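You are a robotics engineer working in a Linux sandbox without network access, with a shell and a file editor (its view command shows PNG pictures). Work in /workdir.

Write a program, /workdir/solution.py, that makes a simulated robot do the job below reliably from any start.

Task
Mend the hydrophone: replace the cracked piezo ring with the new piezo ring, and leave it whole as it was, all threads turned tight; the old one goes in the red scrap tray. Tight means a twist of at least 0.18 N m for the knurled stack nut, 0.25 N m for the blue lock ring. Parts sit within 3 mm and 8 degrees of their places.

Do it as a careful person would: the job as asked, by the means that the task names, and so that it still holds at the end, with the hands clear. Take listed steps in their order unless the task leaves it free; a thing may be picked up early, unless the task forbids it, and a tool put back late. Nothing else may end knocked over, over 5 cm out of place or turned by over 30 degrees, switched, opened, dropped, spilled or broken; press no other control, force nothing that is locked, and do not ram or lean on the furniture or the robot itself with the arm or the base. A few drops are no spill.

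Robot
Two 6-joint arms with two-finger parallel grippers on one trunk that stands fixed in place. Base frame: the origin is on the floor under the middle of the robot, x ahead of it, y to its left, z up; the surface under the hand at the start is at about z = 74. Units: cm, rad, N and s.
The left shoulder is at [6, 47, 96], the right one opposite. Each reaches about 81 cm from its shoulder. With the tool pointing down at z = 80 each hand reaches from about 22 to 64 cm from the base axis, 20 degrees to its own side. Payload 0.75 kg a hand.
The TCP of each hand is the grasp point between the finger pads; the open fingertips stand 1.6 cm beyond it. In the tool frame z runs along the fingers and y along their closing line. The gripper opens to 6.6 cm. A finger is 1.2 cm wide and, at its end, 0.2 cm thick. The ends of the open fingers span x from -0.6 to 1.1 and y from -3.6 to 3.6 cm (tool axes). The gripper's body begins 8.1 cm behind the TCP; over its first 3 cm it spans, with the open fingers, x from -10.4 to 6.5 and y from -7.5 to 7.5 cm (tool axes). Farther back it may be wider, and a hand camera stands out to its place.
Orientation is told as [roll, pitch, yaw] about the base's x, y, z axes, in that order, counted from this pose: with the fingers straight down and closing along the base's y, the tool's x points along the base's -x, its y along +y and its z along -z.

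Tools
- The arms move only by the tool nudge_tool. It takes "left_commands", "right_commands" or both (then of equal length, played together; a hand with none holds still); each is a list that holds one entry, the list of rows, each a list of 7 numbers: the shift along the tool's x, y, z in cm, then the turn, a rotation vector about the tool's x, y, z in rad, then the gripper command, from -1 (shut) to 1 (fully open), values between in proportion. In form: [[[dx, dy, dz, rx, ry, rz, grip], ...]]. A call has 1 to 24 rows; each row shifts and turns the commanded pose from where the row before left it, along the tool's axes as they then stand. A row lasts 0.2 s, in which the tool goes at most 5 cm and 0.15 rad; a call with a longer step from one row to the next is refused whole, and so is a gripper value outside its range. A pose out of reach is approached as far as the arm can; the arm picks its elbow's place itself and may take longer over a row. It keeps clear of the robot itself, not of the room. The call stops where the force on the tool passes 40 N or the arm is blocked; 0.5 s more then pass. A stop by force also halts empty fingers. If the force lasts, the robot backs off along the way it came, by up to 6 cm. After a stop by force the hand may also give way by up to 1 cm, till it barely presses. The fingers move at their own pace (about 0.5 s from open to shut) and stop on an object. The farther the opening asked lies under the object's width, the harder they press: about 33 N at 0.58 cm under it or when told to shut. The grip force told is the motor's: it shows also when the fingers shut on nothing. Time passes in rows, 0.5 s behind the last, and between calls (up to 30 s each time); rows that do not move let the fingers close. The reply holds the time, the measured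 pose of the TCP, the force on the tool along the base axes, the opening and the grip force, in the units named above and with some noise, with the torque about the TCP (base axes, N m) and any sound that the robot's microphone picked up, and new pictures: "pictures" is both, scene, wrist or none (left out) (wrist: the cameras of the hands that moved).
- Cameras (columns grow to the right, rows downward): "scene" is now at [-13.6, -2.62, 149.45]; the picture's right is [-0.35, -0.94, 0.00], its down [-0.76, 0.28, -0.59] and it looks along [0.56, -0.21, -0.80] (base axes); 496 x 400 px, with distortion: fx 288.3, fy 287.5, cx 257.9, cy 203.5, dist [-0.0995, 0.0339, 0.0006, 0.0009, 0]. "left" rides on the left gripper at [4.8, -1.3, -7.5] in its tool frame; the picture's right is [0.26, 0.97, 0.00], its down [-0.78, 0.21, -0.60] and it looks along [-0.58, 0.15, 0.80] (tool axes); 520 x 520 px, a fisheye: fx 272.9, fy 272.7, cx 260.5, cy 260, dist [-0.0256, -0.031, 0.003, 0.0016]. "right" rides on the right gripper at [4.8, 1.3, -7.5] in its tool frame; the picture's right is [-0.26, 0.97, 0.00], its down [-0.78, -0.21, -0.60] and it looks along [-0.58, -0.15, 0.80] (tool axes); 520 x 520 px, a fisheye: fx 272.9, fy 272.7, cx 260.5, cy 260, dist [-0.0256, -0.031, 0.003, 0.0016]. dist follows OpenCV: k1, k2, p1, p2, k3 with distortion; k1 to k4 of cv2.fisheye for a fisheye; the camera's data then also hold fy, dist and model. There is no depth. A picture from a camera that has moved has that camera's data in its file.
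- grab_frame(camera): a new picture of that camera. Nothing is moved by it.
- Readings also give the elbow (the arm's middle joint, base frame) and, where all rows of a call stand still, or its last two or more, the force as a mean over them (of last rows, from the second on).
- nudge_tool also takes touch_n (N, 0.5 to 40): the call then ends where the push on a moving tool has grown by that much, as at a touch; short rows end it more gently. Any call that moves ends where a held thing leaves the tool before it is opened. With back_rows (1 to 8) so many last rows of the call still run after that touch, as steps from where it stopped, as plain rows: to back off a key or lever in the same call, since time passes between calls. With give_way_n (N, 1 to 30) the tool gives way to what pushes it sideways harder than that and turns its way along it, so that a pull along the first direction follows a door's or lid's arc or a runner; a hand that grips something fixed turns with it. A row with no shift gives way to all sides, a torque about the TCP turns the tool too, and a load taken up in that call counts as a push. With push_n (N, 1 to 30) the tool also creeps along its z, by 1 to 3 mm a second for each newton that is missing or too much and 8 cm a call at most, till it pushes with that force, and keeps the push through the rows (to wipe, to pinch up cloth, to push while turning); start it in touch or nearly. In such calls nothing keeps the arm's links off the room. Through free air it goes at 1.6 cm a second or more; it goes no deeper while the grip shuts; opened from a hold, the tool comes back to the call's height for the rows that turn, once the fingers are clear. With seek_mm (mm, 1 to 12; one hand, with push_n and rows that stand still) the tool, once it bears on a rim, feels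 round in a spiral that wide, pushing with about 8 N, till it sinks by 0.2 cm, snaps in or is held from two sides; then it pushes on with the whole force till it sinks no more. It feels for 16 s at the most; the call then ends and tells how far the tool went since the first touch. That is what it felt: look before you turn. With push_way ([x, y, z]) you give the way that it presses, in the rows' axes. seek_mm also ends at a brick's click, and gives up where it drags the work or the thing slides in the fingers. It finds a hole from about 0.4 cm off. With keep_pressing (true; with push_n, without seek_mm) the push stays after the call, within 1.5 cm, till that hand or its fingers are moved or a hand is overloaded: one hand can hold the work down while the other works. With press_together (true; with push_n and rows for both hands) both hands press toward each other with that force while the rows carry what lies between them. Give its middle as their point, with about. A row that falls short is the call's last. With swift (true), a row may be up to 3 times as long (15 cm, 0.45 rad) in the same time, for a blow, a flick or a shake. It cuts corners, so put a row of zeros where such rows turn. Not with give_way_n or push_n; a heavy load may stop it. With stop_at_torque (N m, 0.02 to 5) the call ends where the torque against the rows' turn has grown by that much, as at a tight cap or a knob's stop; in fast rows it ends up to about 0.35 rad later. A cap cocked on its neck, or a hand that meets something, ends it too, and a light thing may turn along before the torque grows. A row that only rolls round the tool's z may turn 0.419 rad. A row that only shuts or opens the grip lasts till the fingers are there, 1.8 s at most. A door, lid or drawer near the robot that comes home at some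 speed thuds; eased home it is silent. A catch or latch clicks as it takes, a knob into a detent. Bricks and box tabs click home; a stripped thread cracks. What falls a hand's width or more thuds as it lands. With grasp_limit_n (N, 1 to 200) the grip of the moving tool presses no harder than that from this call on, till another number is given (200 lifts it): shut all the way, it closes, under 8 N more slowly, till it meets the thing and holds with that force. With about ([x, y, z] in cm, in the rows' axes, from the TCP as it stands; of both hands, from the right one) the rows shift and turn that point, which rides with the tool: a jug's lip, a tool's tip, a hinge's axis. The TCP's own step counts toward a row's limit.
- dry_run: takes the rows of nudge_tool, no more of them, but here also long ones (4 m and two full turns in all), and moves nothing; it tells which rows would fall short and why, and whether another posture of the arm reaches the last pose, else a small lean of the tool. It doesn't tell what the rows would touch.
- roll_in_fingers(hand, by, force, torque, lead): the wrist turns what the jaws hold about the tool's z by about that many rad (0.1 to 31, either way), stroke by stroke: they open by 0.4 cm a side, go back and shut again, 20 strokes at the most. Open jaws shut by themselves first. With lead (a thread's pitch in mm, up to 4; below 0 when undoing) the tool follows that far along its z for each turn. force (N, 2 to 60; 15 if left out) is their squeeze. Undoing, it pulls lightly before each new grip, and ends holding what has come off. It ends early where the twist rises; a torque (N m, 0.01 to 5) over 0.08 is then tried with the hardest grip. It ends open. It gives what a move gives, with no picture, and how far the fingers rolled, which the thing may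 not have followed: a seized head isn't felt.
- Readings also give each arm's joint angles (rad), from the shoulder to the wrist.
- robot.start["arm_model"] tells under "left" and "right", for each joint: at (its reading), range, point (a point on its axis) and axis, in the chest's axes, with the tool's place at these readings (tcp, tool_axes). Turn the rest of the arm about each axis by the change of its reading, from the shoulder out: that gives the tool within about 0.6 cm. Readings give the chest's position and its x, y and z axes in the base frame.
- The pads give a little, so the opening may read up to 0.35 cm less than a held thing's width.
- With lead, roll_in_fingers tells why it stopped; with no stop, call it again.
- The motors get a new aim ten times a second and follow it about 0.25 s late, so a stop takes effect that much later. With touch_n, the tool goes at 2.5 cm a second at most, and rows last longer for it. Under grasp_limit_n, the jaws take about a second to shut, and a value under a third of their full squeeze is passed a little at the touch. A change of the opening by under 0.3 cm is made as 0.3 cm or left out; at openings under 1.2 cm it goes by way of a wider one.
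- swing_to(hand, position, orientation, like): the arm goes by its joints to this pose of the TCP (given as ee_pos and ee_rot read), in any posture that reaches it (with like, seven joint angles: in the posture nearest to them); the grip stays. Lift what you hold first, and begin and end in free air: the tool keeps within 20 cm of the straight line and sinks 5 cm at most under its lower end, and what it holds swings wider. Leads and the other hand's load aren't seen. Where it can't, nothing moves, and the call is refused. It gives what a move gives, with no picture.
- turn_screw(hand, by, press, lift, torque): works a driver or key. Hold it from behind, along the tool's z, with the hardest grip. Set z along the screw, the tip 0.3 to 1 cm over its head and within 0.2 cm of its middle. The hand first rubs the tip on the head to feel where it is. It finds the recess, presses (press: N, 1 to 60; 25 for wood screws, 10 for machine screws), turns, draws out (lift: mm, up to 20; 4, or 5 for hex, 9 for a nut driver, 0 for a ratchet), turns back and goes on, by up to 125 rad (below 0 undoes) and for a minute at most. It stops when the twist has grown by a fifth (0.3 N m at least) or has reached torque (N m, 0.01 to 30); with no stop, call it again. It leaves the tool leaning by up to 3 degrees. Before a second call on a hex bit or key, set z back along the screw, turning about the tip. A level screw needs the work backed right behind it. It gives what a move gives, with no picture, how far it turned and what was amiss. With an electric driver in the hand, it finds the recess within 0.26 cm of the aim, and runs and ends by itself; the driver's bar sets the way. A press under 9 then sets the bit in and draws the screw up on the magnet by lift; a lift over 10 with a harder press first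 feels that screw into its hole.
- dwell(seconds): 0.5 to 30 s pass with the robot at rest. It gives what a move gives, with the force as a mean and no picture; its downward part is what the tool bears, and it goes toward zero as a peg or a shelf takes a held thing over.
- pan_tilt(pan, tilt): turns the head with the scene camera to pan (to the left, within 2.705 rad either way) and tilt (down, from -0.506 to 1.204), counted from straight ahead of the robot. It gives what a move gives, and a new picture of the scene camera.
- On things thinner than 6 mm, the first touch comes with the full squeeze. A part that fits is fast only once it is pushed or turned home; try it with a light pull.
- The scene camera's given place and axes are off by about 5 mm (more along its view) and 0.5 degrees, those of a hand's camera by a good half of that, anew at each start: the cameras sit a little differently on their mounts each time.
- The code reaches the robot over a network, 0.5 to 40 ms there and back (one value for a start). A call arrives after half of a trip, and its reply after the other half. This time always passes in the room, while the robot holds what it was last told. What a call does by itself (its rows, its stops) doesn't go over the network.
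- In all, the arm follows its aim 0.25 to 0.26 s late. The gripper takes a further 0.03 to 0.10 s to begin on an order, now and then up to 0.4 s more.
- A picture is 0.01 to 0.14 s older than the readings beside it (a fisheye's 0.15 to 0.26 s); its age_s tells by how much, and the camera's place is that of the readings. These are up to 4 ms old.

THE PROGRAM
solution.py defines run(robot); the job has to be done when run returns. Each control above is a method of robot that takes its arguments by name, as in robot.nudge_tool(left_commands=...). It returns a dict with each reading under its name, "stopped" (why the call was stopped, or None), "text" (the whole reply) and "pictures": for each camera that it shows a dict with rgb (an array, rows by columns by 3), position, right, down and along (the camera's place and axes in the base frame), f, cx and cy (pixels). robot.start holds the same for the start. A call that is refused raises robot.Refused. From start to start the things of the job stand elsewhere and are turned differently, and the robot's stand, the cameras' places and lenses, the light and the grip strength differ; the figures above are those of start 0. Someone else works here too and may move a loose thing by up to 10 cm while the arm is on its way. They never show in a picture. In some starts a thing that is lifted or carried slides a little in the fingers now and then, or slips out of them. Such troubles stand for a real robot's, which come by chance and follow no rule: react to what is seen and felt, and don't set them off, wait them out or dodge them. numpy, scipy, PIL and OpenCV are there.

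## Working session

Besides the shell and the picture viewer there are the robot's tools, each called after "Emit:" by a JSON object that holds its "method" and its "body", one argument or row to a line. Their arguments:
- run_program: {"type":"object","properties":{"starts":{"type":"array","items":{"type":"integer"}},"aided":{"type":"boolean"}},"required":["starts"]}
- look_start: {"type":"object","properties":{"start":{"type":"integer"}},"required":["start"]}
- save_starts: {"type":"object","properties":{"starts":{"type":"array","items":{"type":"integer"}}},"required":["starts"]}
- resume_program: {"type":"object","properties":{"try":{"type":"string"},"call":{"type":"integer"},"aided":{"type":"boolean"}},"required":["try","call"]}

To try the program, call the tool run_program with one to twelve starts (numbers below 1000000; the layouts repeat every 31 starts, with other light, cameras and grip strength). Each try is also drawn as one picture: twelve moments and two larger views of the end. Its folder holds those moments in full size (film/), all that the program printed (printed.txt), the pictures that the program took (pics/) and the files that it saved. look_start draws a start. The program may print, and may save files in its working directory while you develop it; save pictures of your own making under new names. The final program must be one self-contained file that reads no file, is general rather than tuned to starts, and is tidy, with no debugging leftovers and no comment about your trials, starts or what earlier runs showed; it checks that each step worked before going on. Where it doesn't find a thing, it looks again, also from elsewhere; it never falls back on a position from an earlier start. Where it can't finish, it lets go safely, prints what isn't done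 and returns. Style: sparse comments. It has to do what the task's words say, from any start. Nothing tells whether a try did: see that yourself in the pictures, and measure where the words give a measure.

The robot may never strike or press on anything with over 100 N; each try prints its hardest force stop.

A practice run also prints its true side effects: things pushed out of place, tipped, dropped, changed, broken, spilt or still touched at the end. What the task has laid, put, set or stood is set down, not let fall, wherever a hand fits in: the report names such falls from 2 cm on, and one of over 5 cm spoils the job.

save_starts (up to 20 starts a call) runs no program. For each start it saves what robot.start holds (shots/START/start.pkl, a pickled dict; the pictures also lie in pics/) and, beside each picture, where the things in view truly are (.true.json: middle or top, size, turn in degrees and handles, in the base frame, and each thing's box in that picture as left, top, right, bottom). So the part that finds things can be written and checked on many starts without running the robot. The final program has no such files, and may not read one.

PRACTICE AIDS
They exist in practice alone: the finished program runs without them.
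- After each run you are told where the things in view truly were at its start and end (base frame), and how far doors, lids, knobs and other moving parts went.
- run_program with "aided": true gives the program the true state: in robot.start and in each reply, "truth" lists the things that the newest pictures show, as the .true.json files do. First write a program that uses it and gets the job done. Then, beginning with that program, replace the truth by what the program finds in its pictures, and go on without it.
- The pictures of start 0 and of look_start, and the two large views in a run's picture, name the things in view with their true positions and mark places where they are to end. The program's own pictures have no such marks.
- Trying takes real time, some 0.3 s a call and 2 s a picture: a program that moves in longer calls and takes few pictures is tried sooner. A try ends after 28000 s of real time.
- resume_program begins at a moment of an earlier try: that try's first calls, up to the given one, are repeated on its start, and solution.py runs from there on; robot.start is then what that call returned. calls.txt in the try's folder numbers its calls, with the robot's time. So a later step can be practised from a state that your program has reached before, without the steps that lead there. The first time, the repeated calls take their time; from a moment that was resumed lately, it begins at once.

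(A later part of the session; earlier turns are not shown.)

View /tmp/a.png

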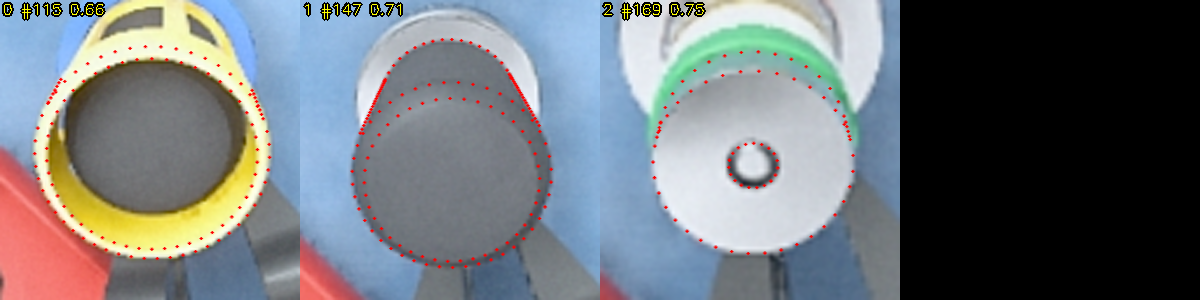

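```bash
cd /workdir; ls; ls src dev runs | head -120; wc -l src/*
```

```text
dev
old
pics
runs
shots
solution.py
src
start0
dev:
an1.py
an10.py
an11.py
an12.py
an13.py
an14.py
an15.py
an16.py
an17.py
an18.py
an2.py
an3.py
an4.py
an5.py
an6.py
an7.py
an8.py
an9.py
ba.py
base.py
d.sh
e1.py
e10.py
e11.py
e12.py
e13.py
e14.py
e15.py
e16.py
e17.py
e18.py
e2.py
e3.py
e4.py
e5.py
e6.py
e7.py
e8.py
e9.py
f1.py
f2.py
f3.py
f4.py
f5.py
fits.py
g1.py
hack.py
lay.py
lg.py
lib.py
mk.sh
pics.py
plot.py
t1.py
t2.py
t3.py
t4.py
t5.py
t6.py
t7.py
t8.py
w1.py
w2.py
w3.py
w4.py
wrap.py

runs:
002_start1
003_start1
004_start1
004_start4
006_start1
007_start1
008_start1
009_start1
010_start1
011_start1
012_start1
013_start1
014_start1
015_start1
016_start1
017_start1
018_start1
019_start1
020_start1
021_start1
022_start1
022_start4
023_start1
024_start10
024_start13
024_start19
024_start4
025_start1
026_start1
027_start1
028_start1
029_start1
030_start1
031_start1
032_start1

src:
a_geom.py
b_view.py
c_shape.py
d_arm.py
e_find.py
f_calib.py
g_room.py
h_plan.py
i_part.py
j_job.py
k_job.py
l_job.py
  117 src/a_geom.py
  107 src/b_view.py
  129 src/c_shape.py
  224 src/d_arm.py
   92 src/e_find.py
   61 src/f_calib.py
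   57 src/g_room.py
  104 src/h_plan.py
   40 src/i_part.py
  164 src/j_job.py
  181 src/k_job.py
   91 src/l_job.py
 1367 total
```

```bash
cd /workdir; cat src/a_geom.py src/b_view.py src/c_shape.py
```

```text
"""Replace the cracked piezo ring of the hydrophone. Lengths in cm, angles in rad."""
from collections import namedtuple
from copy import copy

import cv2
import numpy as np
from scipy.ndimage import maximum_filter
from scipy.optimize import least_squares
from scipy.spatial.transform import Rotation

TABLE = 74.0
PAD = np.array([0.37, 0, 1.6])  # from the TCP to the middle of the fingertips: the point that all poses refer to
UP = np.array([0., 0., 1.])
DOWN = np.diag([-1., 1., -1.])
norm = np.linalg.norm
rad = np.radians


class Trouble(Exception):
    """A step could not be finished."""


class Dropped(Trouble):
    """What the hand held has left it."""


def unit(v):
    return v / norm(v, axis=-1, keepdims=True)


def wrap(a):
    return (a + np.pi) % (2 * np.pi) - np.pi


def rotation(v):
    return cv2.Rodrigues(np.asarray(v, float))[0]


def rotvec(R):
    return Rotation.from_matrix(R).as_rotvec()


def heading(a):
    return np.array([np.cos(a), np.sin(a), 0.])


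def bearing(v):
    return np.arctan2(v[1], v[0])


def at(xy, z):
    return np.array([xy[0], xy[1], z], float)


def gap(a, b):
    return np.hypot(a[0] - b[0], a[1] - b[1])


def tool(yaw, lean=0.):
    """Fingers down, leaning forward along yaw; the camera trails and the bracket leads."""
    return rotation(yaw * UP) @ rotation([0, -lean, 0]) @ DOWN


def flipped(yaw, lean):
    """As tool(), rolled by half a turn: the camera is on top."""
    return tool(yaw, lean) @ np.diag([-1., -1., 1.])


def upright(axis):
    """The least rotation that takes the vertical to axis."""
    return rotation(np.cross(UP, axis) / np.sinc(np.arccos(np.clip(axis[2], -1, 1)) / np.pi))


class Kinematics:
    def __init__(self, start, side):
        model = start['arm_model'][side]
        self.used = [i for i, a in enumerate(model['axis']) if norm(a) > 0.5]
        axes, origin = np.array(start['chest axes'], float).T, np.array(start['chest position'], float)
        self.zero = np.array(model['at'])[self.used]
        self.range = np.array(model['range'])[self.used]
        self.points = np.array(model['point'])[self.used] @ axes.T + origin
        self.axes = unit(np.array(model['axis'])[self.used] @ axes.T)
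        self.frame = Rotation.from_matrix(axes @ np.array(model['tool_axes']).T).as_matrix()
        self.pad = axes @ np.array(model['tcp']) + origin + self.frame @ PAD
        self.shoulder = self.points[1]

    def forward(self, q, jacobian=False):
        R, t, axes, points = np.eye(3), np.zeros(3), [], []
        for axis, point, angle in zip(self.axes, self.points, q - self.zero):
            axes.append(R @ axis)
            points.append(R @ point + t)
            Q = rotation(axis * angle)
            t, R = R @ (point - Q @ point) + t, R @ Q
        p = R @ self.pad + t
        if not jacobian:
            return p, R @ self.frame
        axes = np.array(axes)
        return p, R @ self.frame, np.vstack([np.cross(axes, p - np.array(points)).T, axes.T])

    def inverse(self, p, R, q):
        """Joints for a pose near q, and the error that is left."""
        weight = np.array([1, 1, 1, 30, 30, 30.])
        q = np.array(q, float)
        for _ in range(40):
            p0, R0, J = self.forward(q, True)
            e = np.r_[p - p0, rotvec(R @ R0.T)] * weight
            if norm(e) < 1e-3:
                break
            J = J * weight[:, None]
            step = np.linalg.solve(J.T @ J + 0.05 * np.eye(6), J.T @ e)
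            q = q + step * min(1, 0.3 / np.abs(step).max())
        return q, norm(e)

    def room(self, q):
        return min((q - self.range[:, 0]).min(), (self.range[:, 1] - q).min())


# A finger's corners, and the lines along which it stands out against what lies behind it, for a shut gripper.
FINGER_HULL = np.array([(1.05, 0, 1.6), (-0.1, 0, 1.6), (1.05, 0.25, 1.6), (2.6, 0, -4.4), (2.6, 1.8, -4.4),
                        (-1.5, 0, -6.5), (-1.5, 2.5, -6.5), (3.5, 0.1, -5.2), (3.5, 3.5, -5.2), (3.0, 0.1, -6.8),
                        (3.0, 3.5, -6.8)]) - PAD
FINGER_LINES = np.array([[(0.925, 0.33, 1.37), (1.533, 1.61, -1.62)], [(0.15, 0, 1.6), (0.635, 0, 1.6)],
                         [(-1.41, 0.36, -2.08), (-0.17, 0.02, 1.37)]]) - PAD


class View:
    """A picture with its lens and its pose in the base frame."""

    def __init__(self, picture):
        self.rgb = picture['rgb']
        self.image = cv2.GaussianBlur(self.rgb.astype(np.float32), (0, 0), 0.7)
        self.p = np.array(picture['position'], float)
        axes = np.array([picture['right'], picture['down'], picture['along']], float).T
        self.R = Rotation.from_matrix(axes).as_matrix()
        self.f = np.array([picture['f'], picture.get('fy', picture['f'])])
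        self.c = np.array([picture['cx'], picture['cy']])
        self.k = np.array(picture['dist'], float)
        self.fisheye = picture.get('model') == 'fisheye'
        self.hand = None

    def pixels(self, X):
        k = self.k
        if self.fisheye:
            r = np.hypot(X[..., 0], X[..., 1]) + 1e-12
            t = np.arctan2(r, X[..., 2])
            s = np.minimum(t * t, 1.5)
            d = t * (1 + s * (k[0] + s * (k[1] + s * (k[2] + s * k[3]))))
            return X[..., :2] * (d / r)[..., None] * self.f + self.c
        depth = np.maximum(X[..., 2], 1e-3)
        x, y = X[..., 0] / depth, X[..., 1] / depth
        s = np.minimum(x * x + y * y, 2.)
        g = 1 + s * (k[0] + s * (k[1] + s * k[4]))
        return np.stack([x * g + 2 * k[2] * x * y + k[3] * (s + 2 * x * x),
                         y * g + k[2] * (s + 2 * y * y) + 2 * k[3] * x * y], -1) * self.f + self.c

    def project(self, X):
        return self.pixels((np.asarray(X, float) - self.p) @ self.R)

    def sample(self, image, uv):
        uv = np.asarray(uv, np.float32)
        flat = uv.reshape(-1, 2)
        n = len(flat)
        flat = np.vstack([flat, np.zeros((-n % 256 + 256, 2), np.float32)]).reshape(-1, 256, 2)
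        out = cv2.remap(image, flat, None, cv2.INTER_LINEAR, borderMode=cv2.BORDER_REPLICATE)
        return out.reshape(-1, *image.shape[2:])[:n].reshape(*uv.shape[:-1], *image.shape[2:])

    def sees(self, X, margin=0.12):
        """Which points lie in the picture and clear of the camera's own fingers."""
        uv = self.project(X)
        size = np.array(self.rgb.shape[1::-1])
        seen = ((uv > 3) & (uv < size - 4)).all(-1)
        if self.fisheye:
            seen &= norm(uv - self.c, axis=-1) < 0.52 * size[0]
        if self.hand is None:
            return seen
        p, R, width = self.hand
        eye, local = (self.p - p) @ R, (X - p) @ R
        for side in (-1, 1):
            corners = np.array([[x + margin * sx, side * (width / 2 + y + margin * sy), z + margin]
                                for x, y, z in FINGER_HULL for sx in (-1, 1) for sy in (-1, 1)])
            mask = np.zeros(self.rgb.shape[:2], np.uint8)
            cv2.fillConvexPoly(mask, cv2.convexHull(self.project(corners @ R.T + p).astype(np.int32)), 1)
            beyond = np.maximum(side * local[..., 1], side * eye[1]) > width / 2 - margin
            seen &= ~(beyond & (self.sample(mask, uv) > 0))
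        return seen

    def normals(self, X, tangents):
        uv = self.project(X)
        t = unit(self.project(X + 0.01 * tangents) - uv)
        return uv, np.stack([t[:, 1], -t[:, 0]], -1)

    def edges(self, uv, normal, reach, colour=None):
        """Offset and strength of the best edge along each normal; colour asks for one kind of step."""
        t = np.arange(-reach - 1, reach + 1.01, 0.5)
        line = uv[:, None] + t[None, :, None] * normal[:, None]
        along = np.stack([-normal[:, 1], normal[:, 0]], -1)[:, None]
        profile = sum(self.sample(self.image, line + s * along) for s in (-1, 0, 1)) / 3
        step = profile[:, 2:] - profile[:, :-2]
        g = norm(step, axis=-1) if colour is None else step @ colour
        t = t[2:-2]
        a, b, c = g[:, :-2], g[:, 1:-1], g[:, 2:]
        merit = np.where((b >= a) & (b >= c) & (b > 0), np.sqrt(np.abs(b)) / (1 + (t / reach) ** 2), 0)
        i, k = np.arange(len(uv)), merit.argmax(1)
        a, b, c = a[i, k], b[i, k], c[i, k]
        fine = np.clip(0.5 * (a - c) / np.minimum(a - 2 * b + c, -1e-6), -1, 1)
        return t[k] + 0.5 * fine, np.where(merit[i, k] > 0, b, 0)

    def rays(self, uv):
        m = (np.asarray(uv, float) - self.c) / self.f
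        X = np.concatenate([m, np.ones_like(m[..., :1])], -1)
        if self.fisheye:
            d = np.hypot(m[..., 0], m[..., 1]) + 1e-12
            t = d
            for _ in range(10):
                t = np.minimum(d / np.polyval([*self.k[::-1], 1], np.minimum(t * t, 1.5)), 1.5)
            X[..., :2] *= (np.tan(t) / d)[..., None]
        else:
            for _ in range(10):
                X[..., :2] += m - (self.pixels(X) - self.c) / self.f
        return unit(X) @ self.R.T

    def on_level(self, uv, z):
        ray = self.rays(uv)
        return self.p + ray * ((z - self.p[2]) / np.minimum(ray[..., 2], -1e-3))[..., None]


# A turned shape, heights from its foot: solids (radius, bore, bottom, top), rims (radius, height) and
# sides (radius, bottom, top).
Shape = namedtuple('Shape', 'solids rims sides top')
Fit = namedtuple('Fit', 'foot axis score')


def unhidden(shape, points, eye):
    """Which points the shape does not hide from the eye, all in the shape's own frame."""
    seen, ray = np.ones(len(points), bool), eye - points
    rise = np.where(np.abs(ray[:, 2]) < 1e-6, 1e-6, ray[:, 2])
    nearest = -(points[:, :2] * ray[:, :2]).sum(1) / ((ray[:, :2] ** 2).sum(1) + 1e-9)
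    for r, bore, z0, z1 in shape.solids:
        ends = (np.array([[z0 + 0.02], [z1 - 0.02]]) - points[:, 2]) / rise
        enter, leave = np.maximum(ends.min(0), 0), np.minimum(ends.max(0), 1)
        first, closest, last = (norm(points[:, :2] + s[:, None] * ray[:, :2], axis=1)
                                for s in (enter, np.clip(nearest, enter, leave), leave))
        seen &= (leave <= enter) | (closest > r - 0.01) | (np.maximum(first, last) < bore)
    return seen


def outline(shape, foot, axis, view):
    """Points and tangents of the edges that the view can see, in the shape's own frame."""
    Q = upright(axis)
    eye = (view.p - foot) @ Q
    points, tangents = [], []
    for r, z in shape.rims:
        a = np.linspace(0, 2 * np.pi, int(14 + 18 * r), endpoint=False)
        points.append(np.c_[r * np.cos(a), r * np.sin(a), np.full(len(a), z)])
        tangents.append(np.c_[-np.sin(a), np.cos(a), 0 * a])
    for r, z0, z1 in shape.sides:
        if gap(eye, (0, 0)) > 1.1 * r:
            z = np.linspace(z0, z1, int(4 + 3 * (z1 - z0)))[1:-1]
            for s in (-1, 1):
                a = bearing(eye) + s * np.arccos(r / gap(eye, (0, 0)))
                points.append(r * heading(a) + z[:, None] * UP)
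                tangents.append(np.tile(s * UP, (len(z), 1)))
    points, tangents = np.vstack(points), np.vstack(tangents)
    seen = view.sees(points @ Q.T + foot) & unhidden(shape, points, eye)
    return points[seen], tangents[seen]


def edge_scorer(view, blur):
    """A function that tells how well sets of points lie on edges of the right direction."""
    smooth = cv2.GaussianBlur(view.image, (0, 0), blur)
    gx, gy = cv2.Sobel(smooth, cv2.CV_32F, 1, 0, scale=0.125), cv2.Sobel(smooth, cv2.CV_32F, 0, 1, scale=0.125)
    tensor = np.dstack([(gx * gx).sum(2), (gx * gy).sum(2), (gy * gy).sum(2)])

    def score(points, normal):
        J, (nx, ny) = view.sample(tensor, view.project(points)), normal.T
        across = np.maximum(J[..., 0] * nx * nx + 2 * J[..., 1] * nx * ny + J[..., 2] * ny * ny, 0)
        total = J[..., 0] + J[..., 2] + 1e-6
        return ((across / total) ** 8 * np.sqrt(total) / (np.sqrt(total) + 12 / blur)).mean(-1)
    return score


def search(view, shape, foot, side, rise, tilt, count=10):
    """The likeliest poses on a grid: shifted by up to side and rise, then tilted about the top."""
    points, tangents = outline(shape, foot, UP, view)
    high = np.flatnonzero(points[:, 2] > (shape.top - 2 if tilt else -1))
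    if len(high) < 12:
        return []
    top, normal = foot + shape.top * UP, view.normals(points + foot, tangents)[1]
    pixel = norm(top - view.p) / view.f[0]
    step = max(1.2 * pixel, side / 36)
    span = np.arange(-np.ceil(side / step), np.ceil(side / step) + 1) * step
    ray = (top - view.p) / max(view.p[2] - top[2], 0.3 * norm(top - view.p))
    depths = np.linspace(-rise, rise, 1 + 2 * int(np.ceil(rise / 0.4)))
    shifts = np.stack(np.meshgrid(span, span, [0.], indexing='ij'), -1) + depths[:, None] * ray
    high, score = high[::1 + len(high) // 70], edge_scorer(view, 0.5 * step / pixel)
    merit = np.array([score(points[high] + foot + row[..., None, :], normal[high]) for row in shifts])
    merit -= 0.02 * (norm(shifts[..., :2], axis=-1) / side) ** 2
    peaks = merit == maximum_filter(merit, 3)
    span = np.linspace(-tilt, tilt, 1 + 2 * int(tilt / 0.015))
    axes = unit(np.array([[x, y, 1] for x in span for y in span]))
    leaning = np.array([(points - shape.top * UP) @ upright(axis).T for axis in axes])
    poses = []
    for shift in shifts[peaks][np.argsort(-merit[peaks])[:count]]:
        axis = axes[np.argmax(score(leaning + top + shift, normal))]
        poses.append((top + shift - shape.top * axis, axis))
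    return poses


def refine(view, shape, foot, axis, spread, tilt):
    """Pull a pose onto the edges; spread (x, y, z) and tilt say how far it may be off."""
    middle = foot + shape.top * axis
    sigma = np.r_[spread, tilt, tilt] + 1e-5
    x, score = np.zeros(5), 0.

    def pose(x):
        a = unit(axis + [x[3], x[4], 0])
        return middle + x[:3] - shape.top * a, a

    for reach in (2, 2, 1.5, 1.5):
        f, a = pose(x)
        points, tangents = outline(shape, f, a, view)
        if len(points) < 12:
            return Fit(f, a, 0.)
        Q = upright(a)
        uv, normal = view.normals(points @ Q.T + f, tangents @ Q.T)
        offset, strength = view.edges(uv, normal, reach)
        moved = [pose(x + d) for d in 1e-4 * np.eye(5)]
        J = np.array([((view.project(points @ upright(a).T + f) - uv) * normal).sum(1) for f, a in moved]).T / 1e-4
        step = np.zeros(5)
        for _ in range(5):
            w = strength ** 2 / (strength ** 2 + 60) / (1 + ((J @ step - offset) / (0.3 * reach)) ** 2)
            step = np.linalg.solve(J.T * w @ J + np.diag(sigma ** -2), J.T @ (w * offset) - x / sigma ** 2)
        x = x + step
        score = np.mean(np.exp(-((J @ step - offset) / 0.7) ** 2) * strength ** 2 / (strength ** 2 + 20))
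    return Fit(*pose(x), score)


def locate(view, shape, foot, side, rise=0.4, tilt=0.):
    """The best fit of a shape that stands about upright near foot, or None. Hops shake it off neighbouring edges."""
    def best(poses):
        fits = [refine(view, shape, *pose, [0.5, 0.5, 0.1 + rise / 2], 0.02 + tilt / 2) for pose in poses]
        return max(fits, key=lambda fit: fit.score, default=Fit(foot, UP, 0.))

    fit = best(search(view, shape, foot, side, rise, tilt))
    for _ in range(4):
        ray = fit.foot + shape.top * fit.axis - view.p
        hops = [0.011 * norm(ray) * heading(a) + s * min(0.05 * norm(ray), rise) * unit(ray)
                for a in np.arange(6) * np.pi / 3 for s in (-1, 0, 1)]
        other = best([(fit.foot + hop, fit.axis) for hop in hops])
        if other.score < fit.score + 0.01:
            break
        fit = other
    return fit if fit.score > 0.35 else None
```

```bash
cd /workdir; cat src/d_arm.py
```

```text
# How far each joint's command has to lead before friction lets the joint go.
PLAY = np.array([5.0, 11.5, 7.0, 1.6, 1.6, 5.5]) * 1e-3
SAG = np.array([0, -0.006, 0, 0, 0, 0])
PACE = np.array([0.14, 0.14, 0.14, 0.2, 0.2, 0.35])
OPENING = 6.6


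class Link:
    """The robot, and its newest readings."""

    def __init__(self, robot):
        self.robot, self.reply = robot, robot.start

    def call(self, name, **arguments):
        try:
            reply = getattr(self.robot, name)(**arguments)
        except self.robot.Refused as refusal:
            raise Trouble(f'{name} was refused: {refusal}') from None
        if 'left_ee_pos' in reply:
            self.reply = reply
        return reply


class Arm:
    """One arm. Joints q are the motors' readings plus the offsets found by calibration."""

    def __init__(self, link, side):
        self.link, self.side = link, side
        self.kin = Kinematics(link.robot.start, side)
        self.offset = np.zeros(6)
        self.opening = self.told = OPENING
        self.least_width = -1.
        self.solved = (None, None)
        self.command, self.bias = self.read_pose(), np.zeros(3)
        self.sights = []
        view = View(link.robot.start['pictures'][side])
        p, R = self.read_pose()
        self.eye, self.gaze = (view.p - p) @ R, R.T @ view.R

    def reading(self, name):
        return self.link.reply[f'{self.side}_{name}']

    def read_pose(self):
        R = Rotation.from_euler('xyz', self.reading('ee_rot')).as_matrix() @ DOWN
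        return self.reading('ee_pos') + R @ PAD, R

    @property
    def motors(self):
        """The joint readings are coarse; the tool's reading refines them."""
        if self.solved[0] != self.link.reply['t']:
            coarse = np.array(self.reading('joint angles'))[self.kin.used]
            self.solved = self.link.reply['t'], self.kin.inverse(*self.read_pose(), coarse)[0]
        return self.solved[1]

    @property
    def q(self):
        return self.motors + self.offset

    @property
    def p(self):
        return self.kin.forward(self.q)[0]

    @property
    def R(self):
        return self.kin.forward(self.q)[1]

    @property
    def width(self):
        return self.reading('grip_width')

    def facing(self, p):
        return bearing(p - self.kin.shoulder)

    def solve(self, p, R, near=None, room=0.06):
        """Joints for a pose, or None. Without near, the usual elbow-up posture with the wrist bent down."""
        if near is None:
            near = np.array([self.facing(p - 21 * R[:, 2]), 0.5, 1.3, 0, 1.2, 0])
            for _ in range(2):
                near[5] += rotvec(self.kin.forward(near)[1].T @ R)[2]
            q, miss = self.kin.inverse(p, R, near)
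            q[5] = wrap(q[5])
            miss += q[4] < 0.25
        else:
            q, miss = self.kin.inverse(p, R, near)
        return q if miss < 0.02 and self.kin.room(q - self.offset) > room else None

    def reaches(self, p, R, *levels):
        return all(self.solve(at(p, z), R, room=0.12) is not None for z in (p[2], *levels))

    def line(self, p, R, step, start=None):
        """Joints along the straight way to a pose."""
        q = self.q if start is None else start
        p0, R0 = self.kin.forward(q)
        turn, way = rotvec(R0.T @ R), []
        for s in np.linspace(0, 1, 2 + int(max(norm(p - p0) / step, norm(turn) / 0.12)))[1:]:
            q = self.solve(p0 + s * (p - p0), R0 @ rotation(s * turn), q, room=0.01)
            if q is None:
                raise Trouble(f'the {self.side} hand cannot reach {np.round(p, 1)}')
            way.append(q)
        return way

    def sweep(self, p, R, start):
        """Joints on the way to a pose in free air: the tool goes straight and turns as the joints do."""
        q = self.solve(p, R)
        if q is None:
            raise Trouble(f'the {self.side} hand cannot reach {np.round(p, 1)}')
        p0, way = self.kin.forward(start)[0], []
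        for s in np.linspace(0, 1, 2 + int(max(norm(p - p0) / 4, np.abs((q - start) / PACE).max())))[1:]:
            between = start + s * (q - start)
            straight = self.solve(p0 + s * (p - p0), self.kin.forward(between)[1], between)
            way.append(between if straight is None else straight)
        return way

    def send(self, aims=(), may_stop=False, **options):
        """Command motor angles in turn; a plain number among them is an opening for the jaws."""
        if self.opening != self.told or not len(aims):
            aims = [self.opening, *aims]
        rows = []
        for aim in aims:
            p0, R0 = self.command
            if np.isscalar(aim):
                self.opening = self.told = aim
            else:
                p, R = self.kin.forward(aim + SAG)
                self.command = p + self.bias, R
            p, R = self.command
            shift, turn = (p - R @ PAD - p0 + R0 @ PAD) @ R0, rotvec(R0.T @ R)
            n = 1 + int(max(norm(shift) / 4.9, norm(turn) / (0.44 if options.get('swift') else 0.148)))
            grip = float(np.clip(2 * self.opening / OPENING - 1, -1, 1))
            rows += [[*(shift @ rotation(turn * i / n) / n).tolist(), *(turn / n).tolist(), grip] for i in range(n)]
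        for chunk in np.array_split(rows, 1 + (len(rows) - 1) // 24):
            reply = self.link.call('nudge_tool', **{f'{self.side}_commands': [chunk.tolist()]}, **options)
            if reply['stopped']:
                self.command, self.bias = self.read_pose(), np.zeros(3)
                break
        if self.width < self.least_width:
            self.least_width = -1.
            raise Dropped(f'the {self.side} hand lost its load at {np.round(self.p, 1)}')
        if reply['stopped'] and not may_stop:
            raise Trouble(f'the {self.side} hand was stopped at {np.round(self.p, 1)}: {reply["stopped"]}')
        return reply

    def follow(self, way, exact=False, **options):
        """Take the joints along a way, leading each by its play; an exact move ends in the middle of the play."""
        rest, lead, aims = self.motors, np.zeros(6), []
        for q in way:
            if np.isscalar(q):
                aims.append(q)
                continue
            moves = np.abs(q - self.offset - rest) > 0.2 * PLAY
            lead = np.where(moves, np.sign(q - self.offset - rest), lead)
            if exact and not aims:
                aims.append(rest + 0.8 * lead * PLAY)
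            rest = np.where(moves, q - self.offset, rest)
            aims.append(rest + lead * PLAY)
        return self.send([*aims, aims[-1], *[rest + 0.3 * lead * PLAY] * exact], **options)

    def shift(self, p, R=None, step=3., **options):
        return self.follow(self.line(p, self.R if R is None else R, step), **options)

    def settle(self, p, R, within=0.1, step=1., free=True):
        """Move till the readings agree with a pose. What the misses teach is kept only if the hand is in free air."""
        bias = self.bias
        for _ in range(6 if free else 3):
            if norm(self.p - p) < within and norm(rotvec(self.R.T @ R)) < 0.04:
                break
            self.follow(self.line(p, R, step), exact=True)
            miss = np.clip(p - self.p, -0.6, 0.6)
            self.bias = self.bias + np.where(np.abs(miss) > 0.25, 0.7, 0.35) * miss
        if not free:
            self.bias = bias

    def orbit(self, p, yaw, by, step, rise=0., start=None):
        """Joints that turn the upright tool about the vertical through p."""
        q, way = self.q if start is None else start, []
        for s in np.linspace(0, 1, 2 + int(abs(by) / step))[1:]:
            q = self.solve(p + s * rise * UP, tool(yaw + s * by), q, room=0.01)
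            if q is None:
                raise Trouble(f'the {self.side} wrist cannot turn that far')
            way.append(q)
        return way

    def go(self, p, R, level):
        """Up to a level, across and down again, unless the hand is as good as there."""
        way = [self.q]
        if gap(self.p, p) > 4 or norm(rotvec(self.R.T @ R)) > 0.3:
            if self.p[2] < level - 0.7:
                way += self.line(at(self.p, level), self.R, 3.)
                way += way[-1:]
            way += self.sweep(at(p, max(level, p[2])), R, way[-1])
        if norm(self.kin.forward(way[-1])[0] - p) > 0.8:
            way += way[1:][-1:] + self.line(p, R, 3., way[-1])
        if way[1:]:
            self.follow(way[1:], swift=True)
        if norm(self.p - p) > 2.5:
            raise Trouble(f'the {self.side} arm got no further than {np.round(self.p, 1)}')

    def open(self, opening=OPENING):
        self.opening, self.least_width = opening, -1.
        self.send()

    def grip(self, force, low, high):
        """Shut the jaws; true if they stop between these widths."""
        self.opening = 0.
        self.send(grasp_limit_n=force)
        held = low <= self.width <= high
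        self.least_width = low - 0.3 if held else -1.
        return held

    def relax(self):
        """Take the strain off whatever the hand touches."""
        self.send([self.motors])

    def look(self):
        view = View(self.send(pictures='wrist')['pictures'][self.side])
        view.motors, view.width = self.motors, self.width
        return self.posed(view)

    def posed(self, view):
        p, R = self.kin.forward(view.motors + self.offset)
        view.p, view.R, view.hand = p + R @ self.eye, R @ self.gaze, (p, R, view.width)
        return view
```

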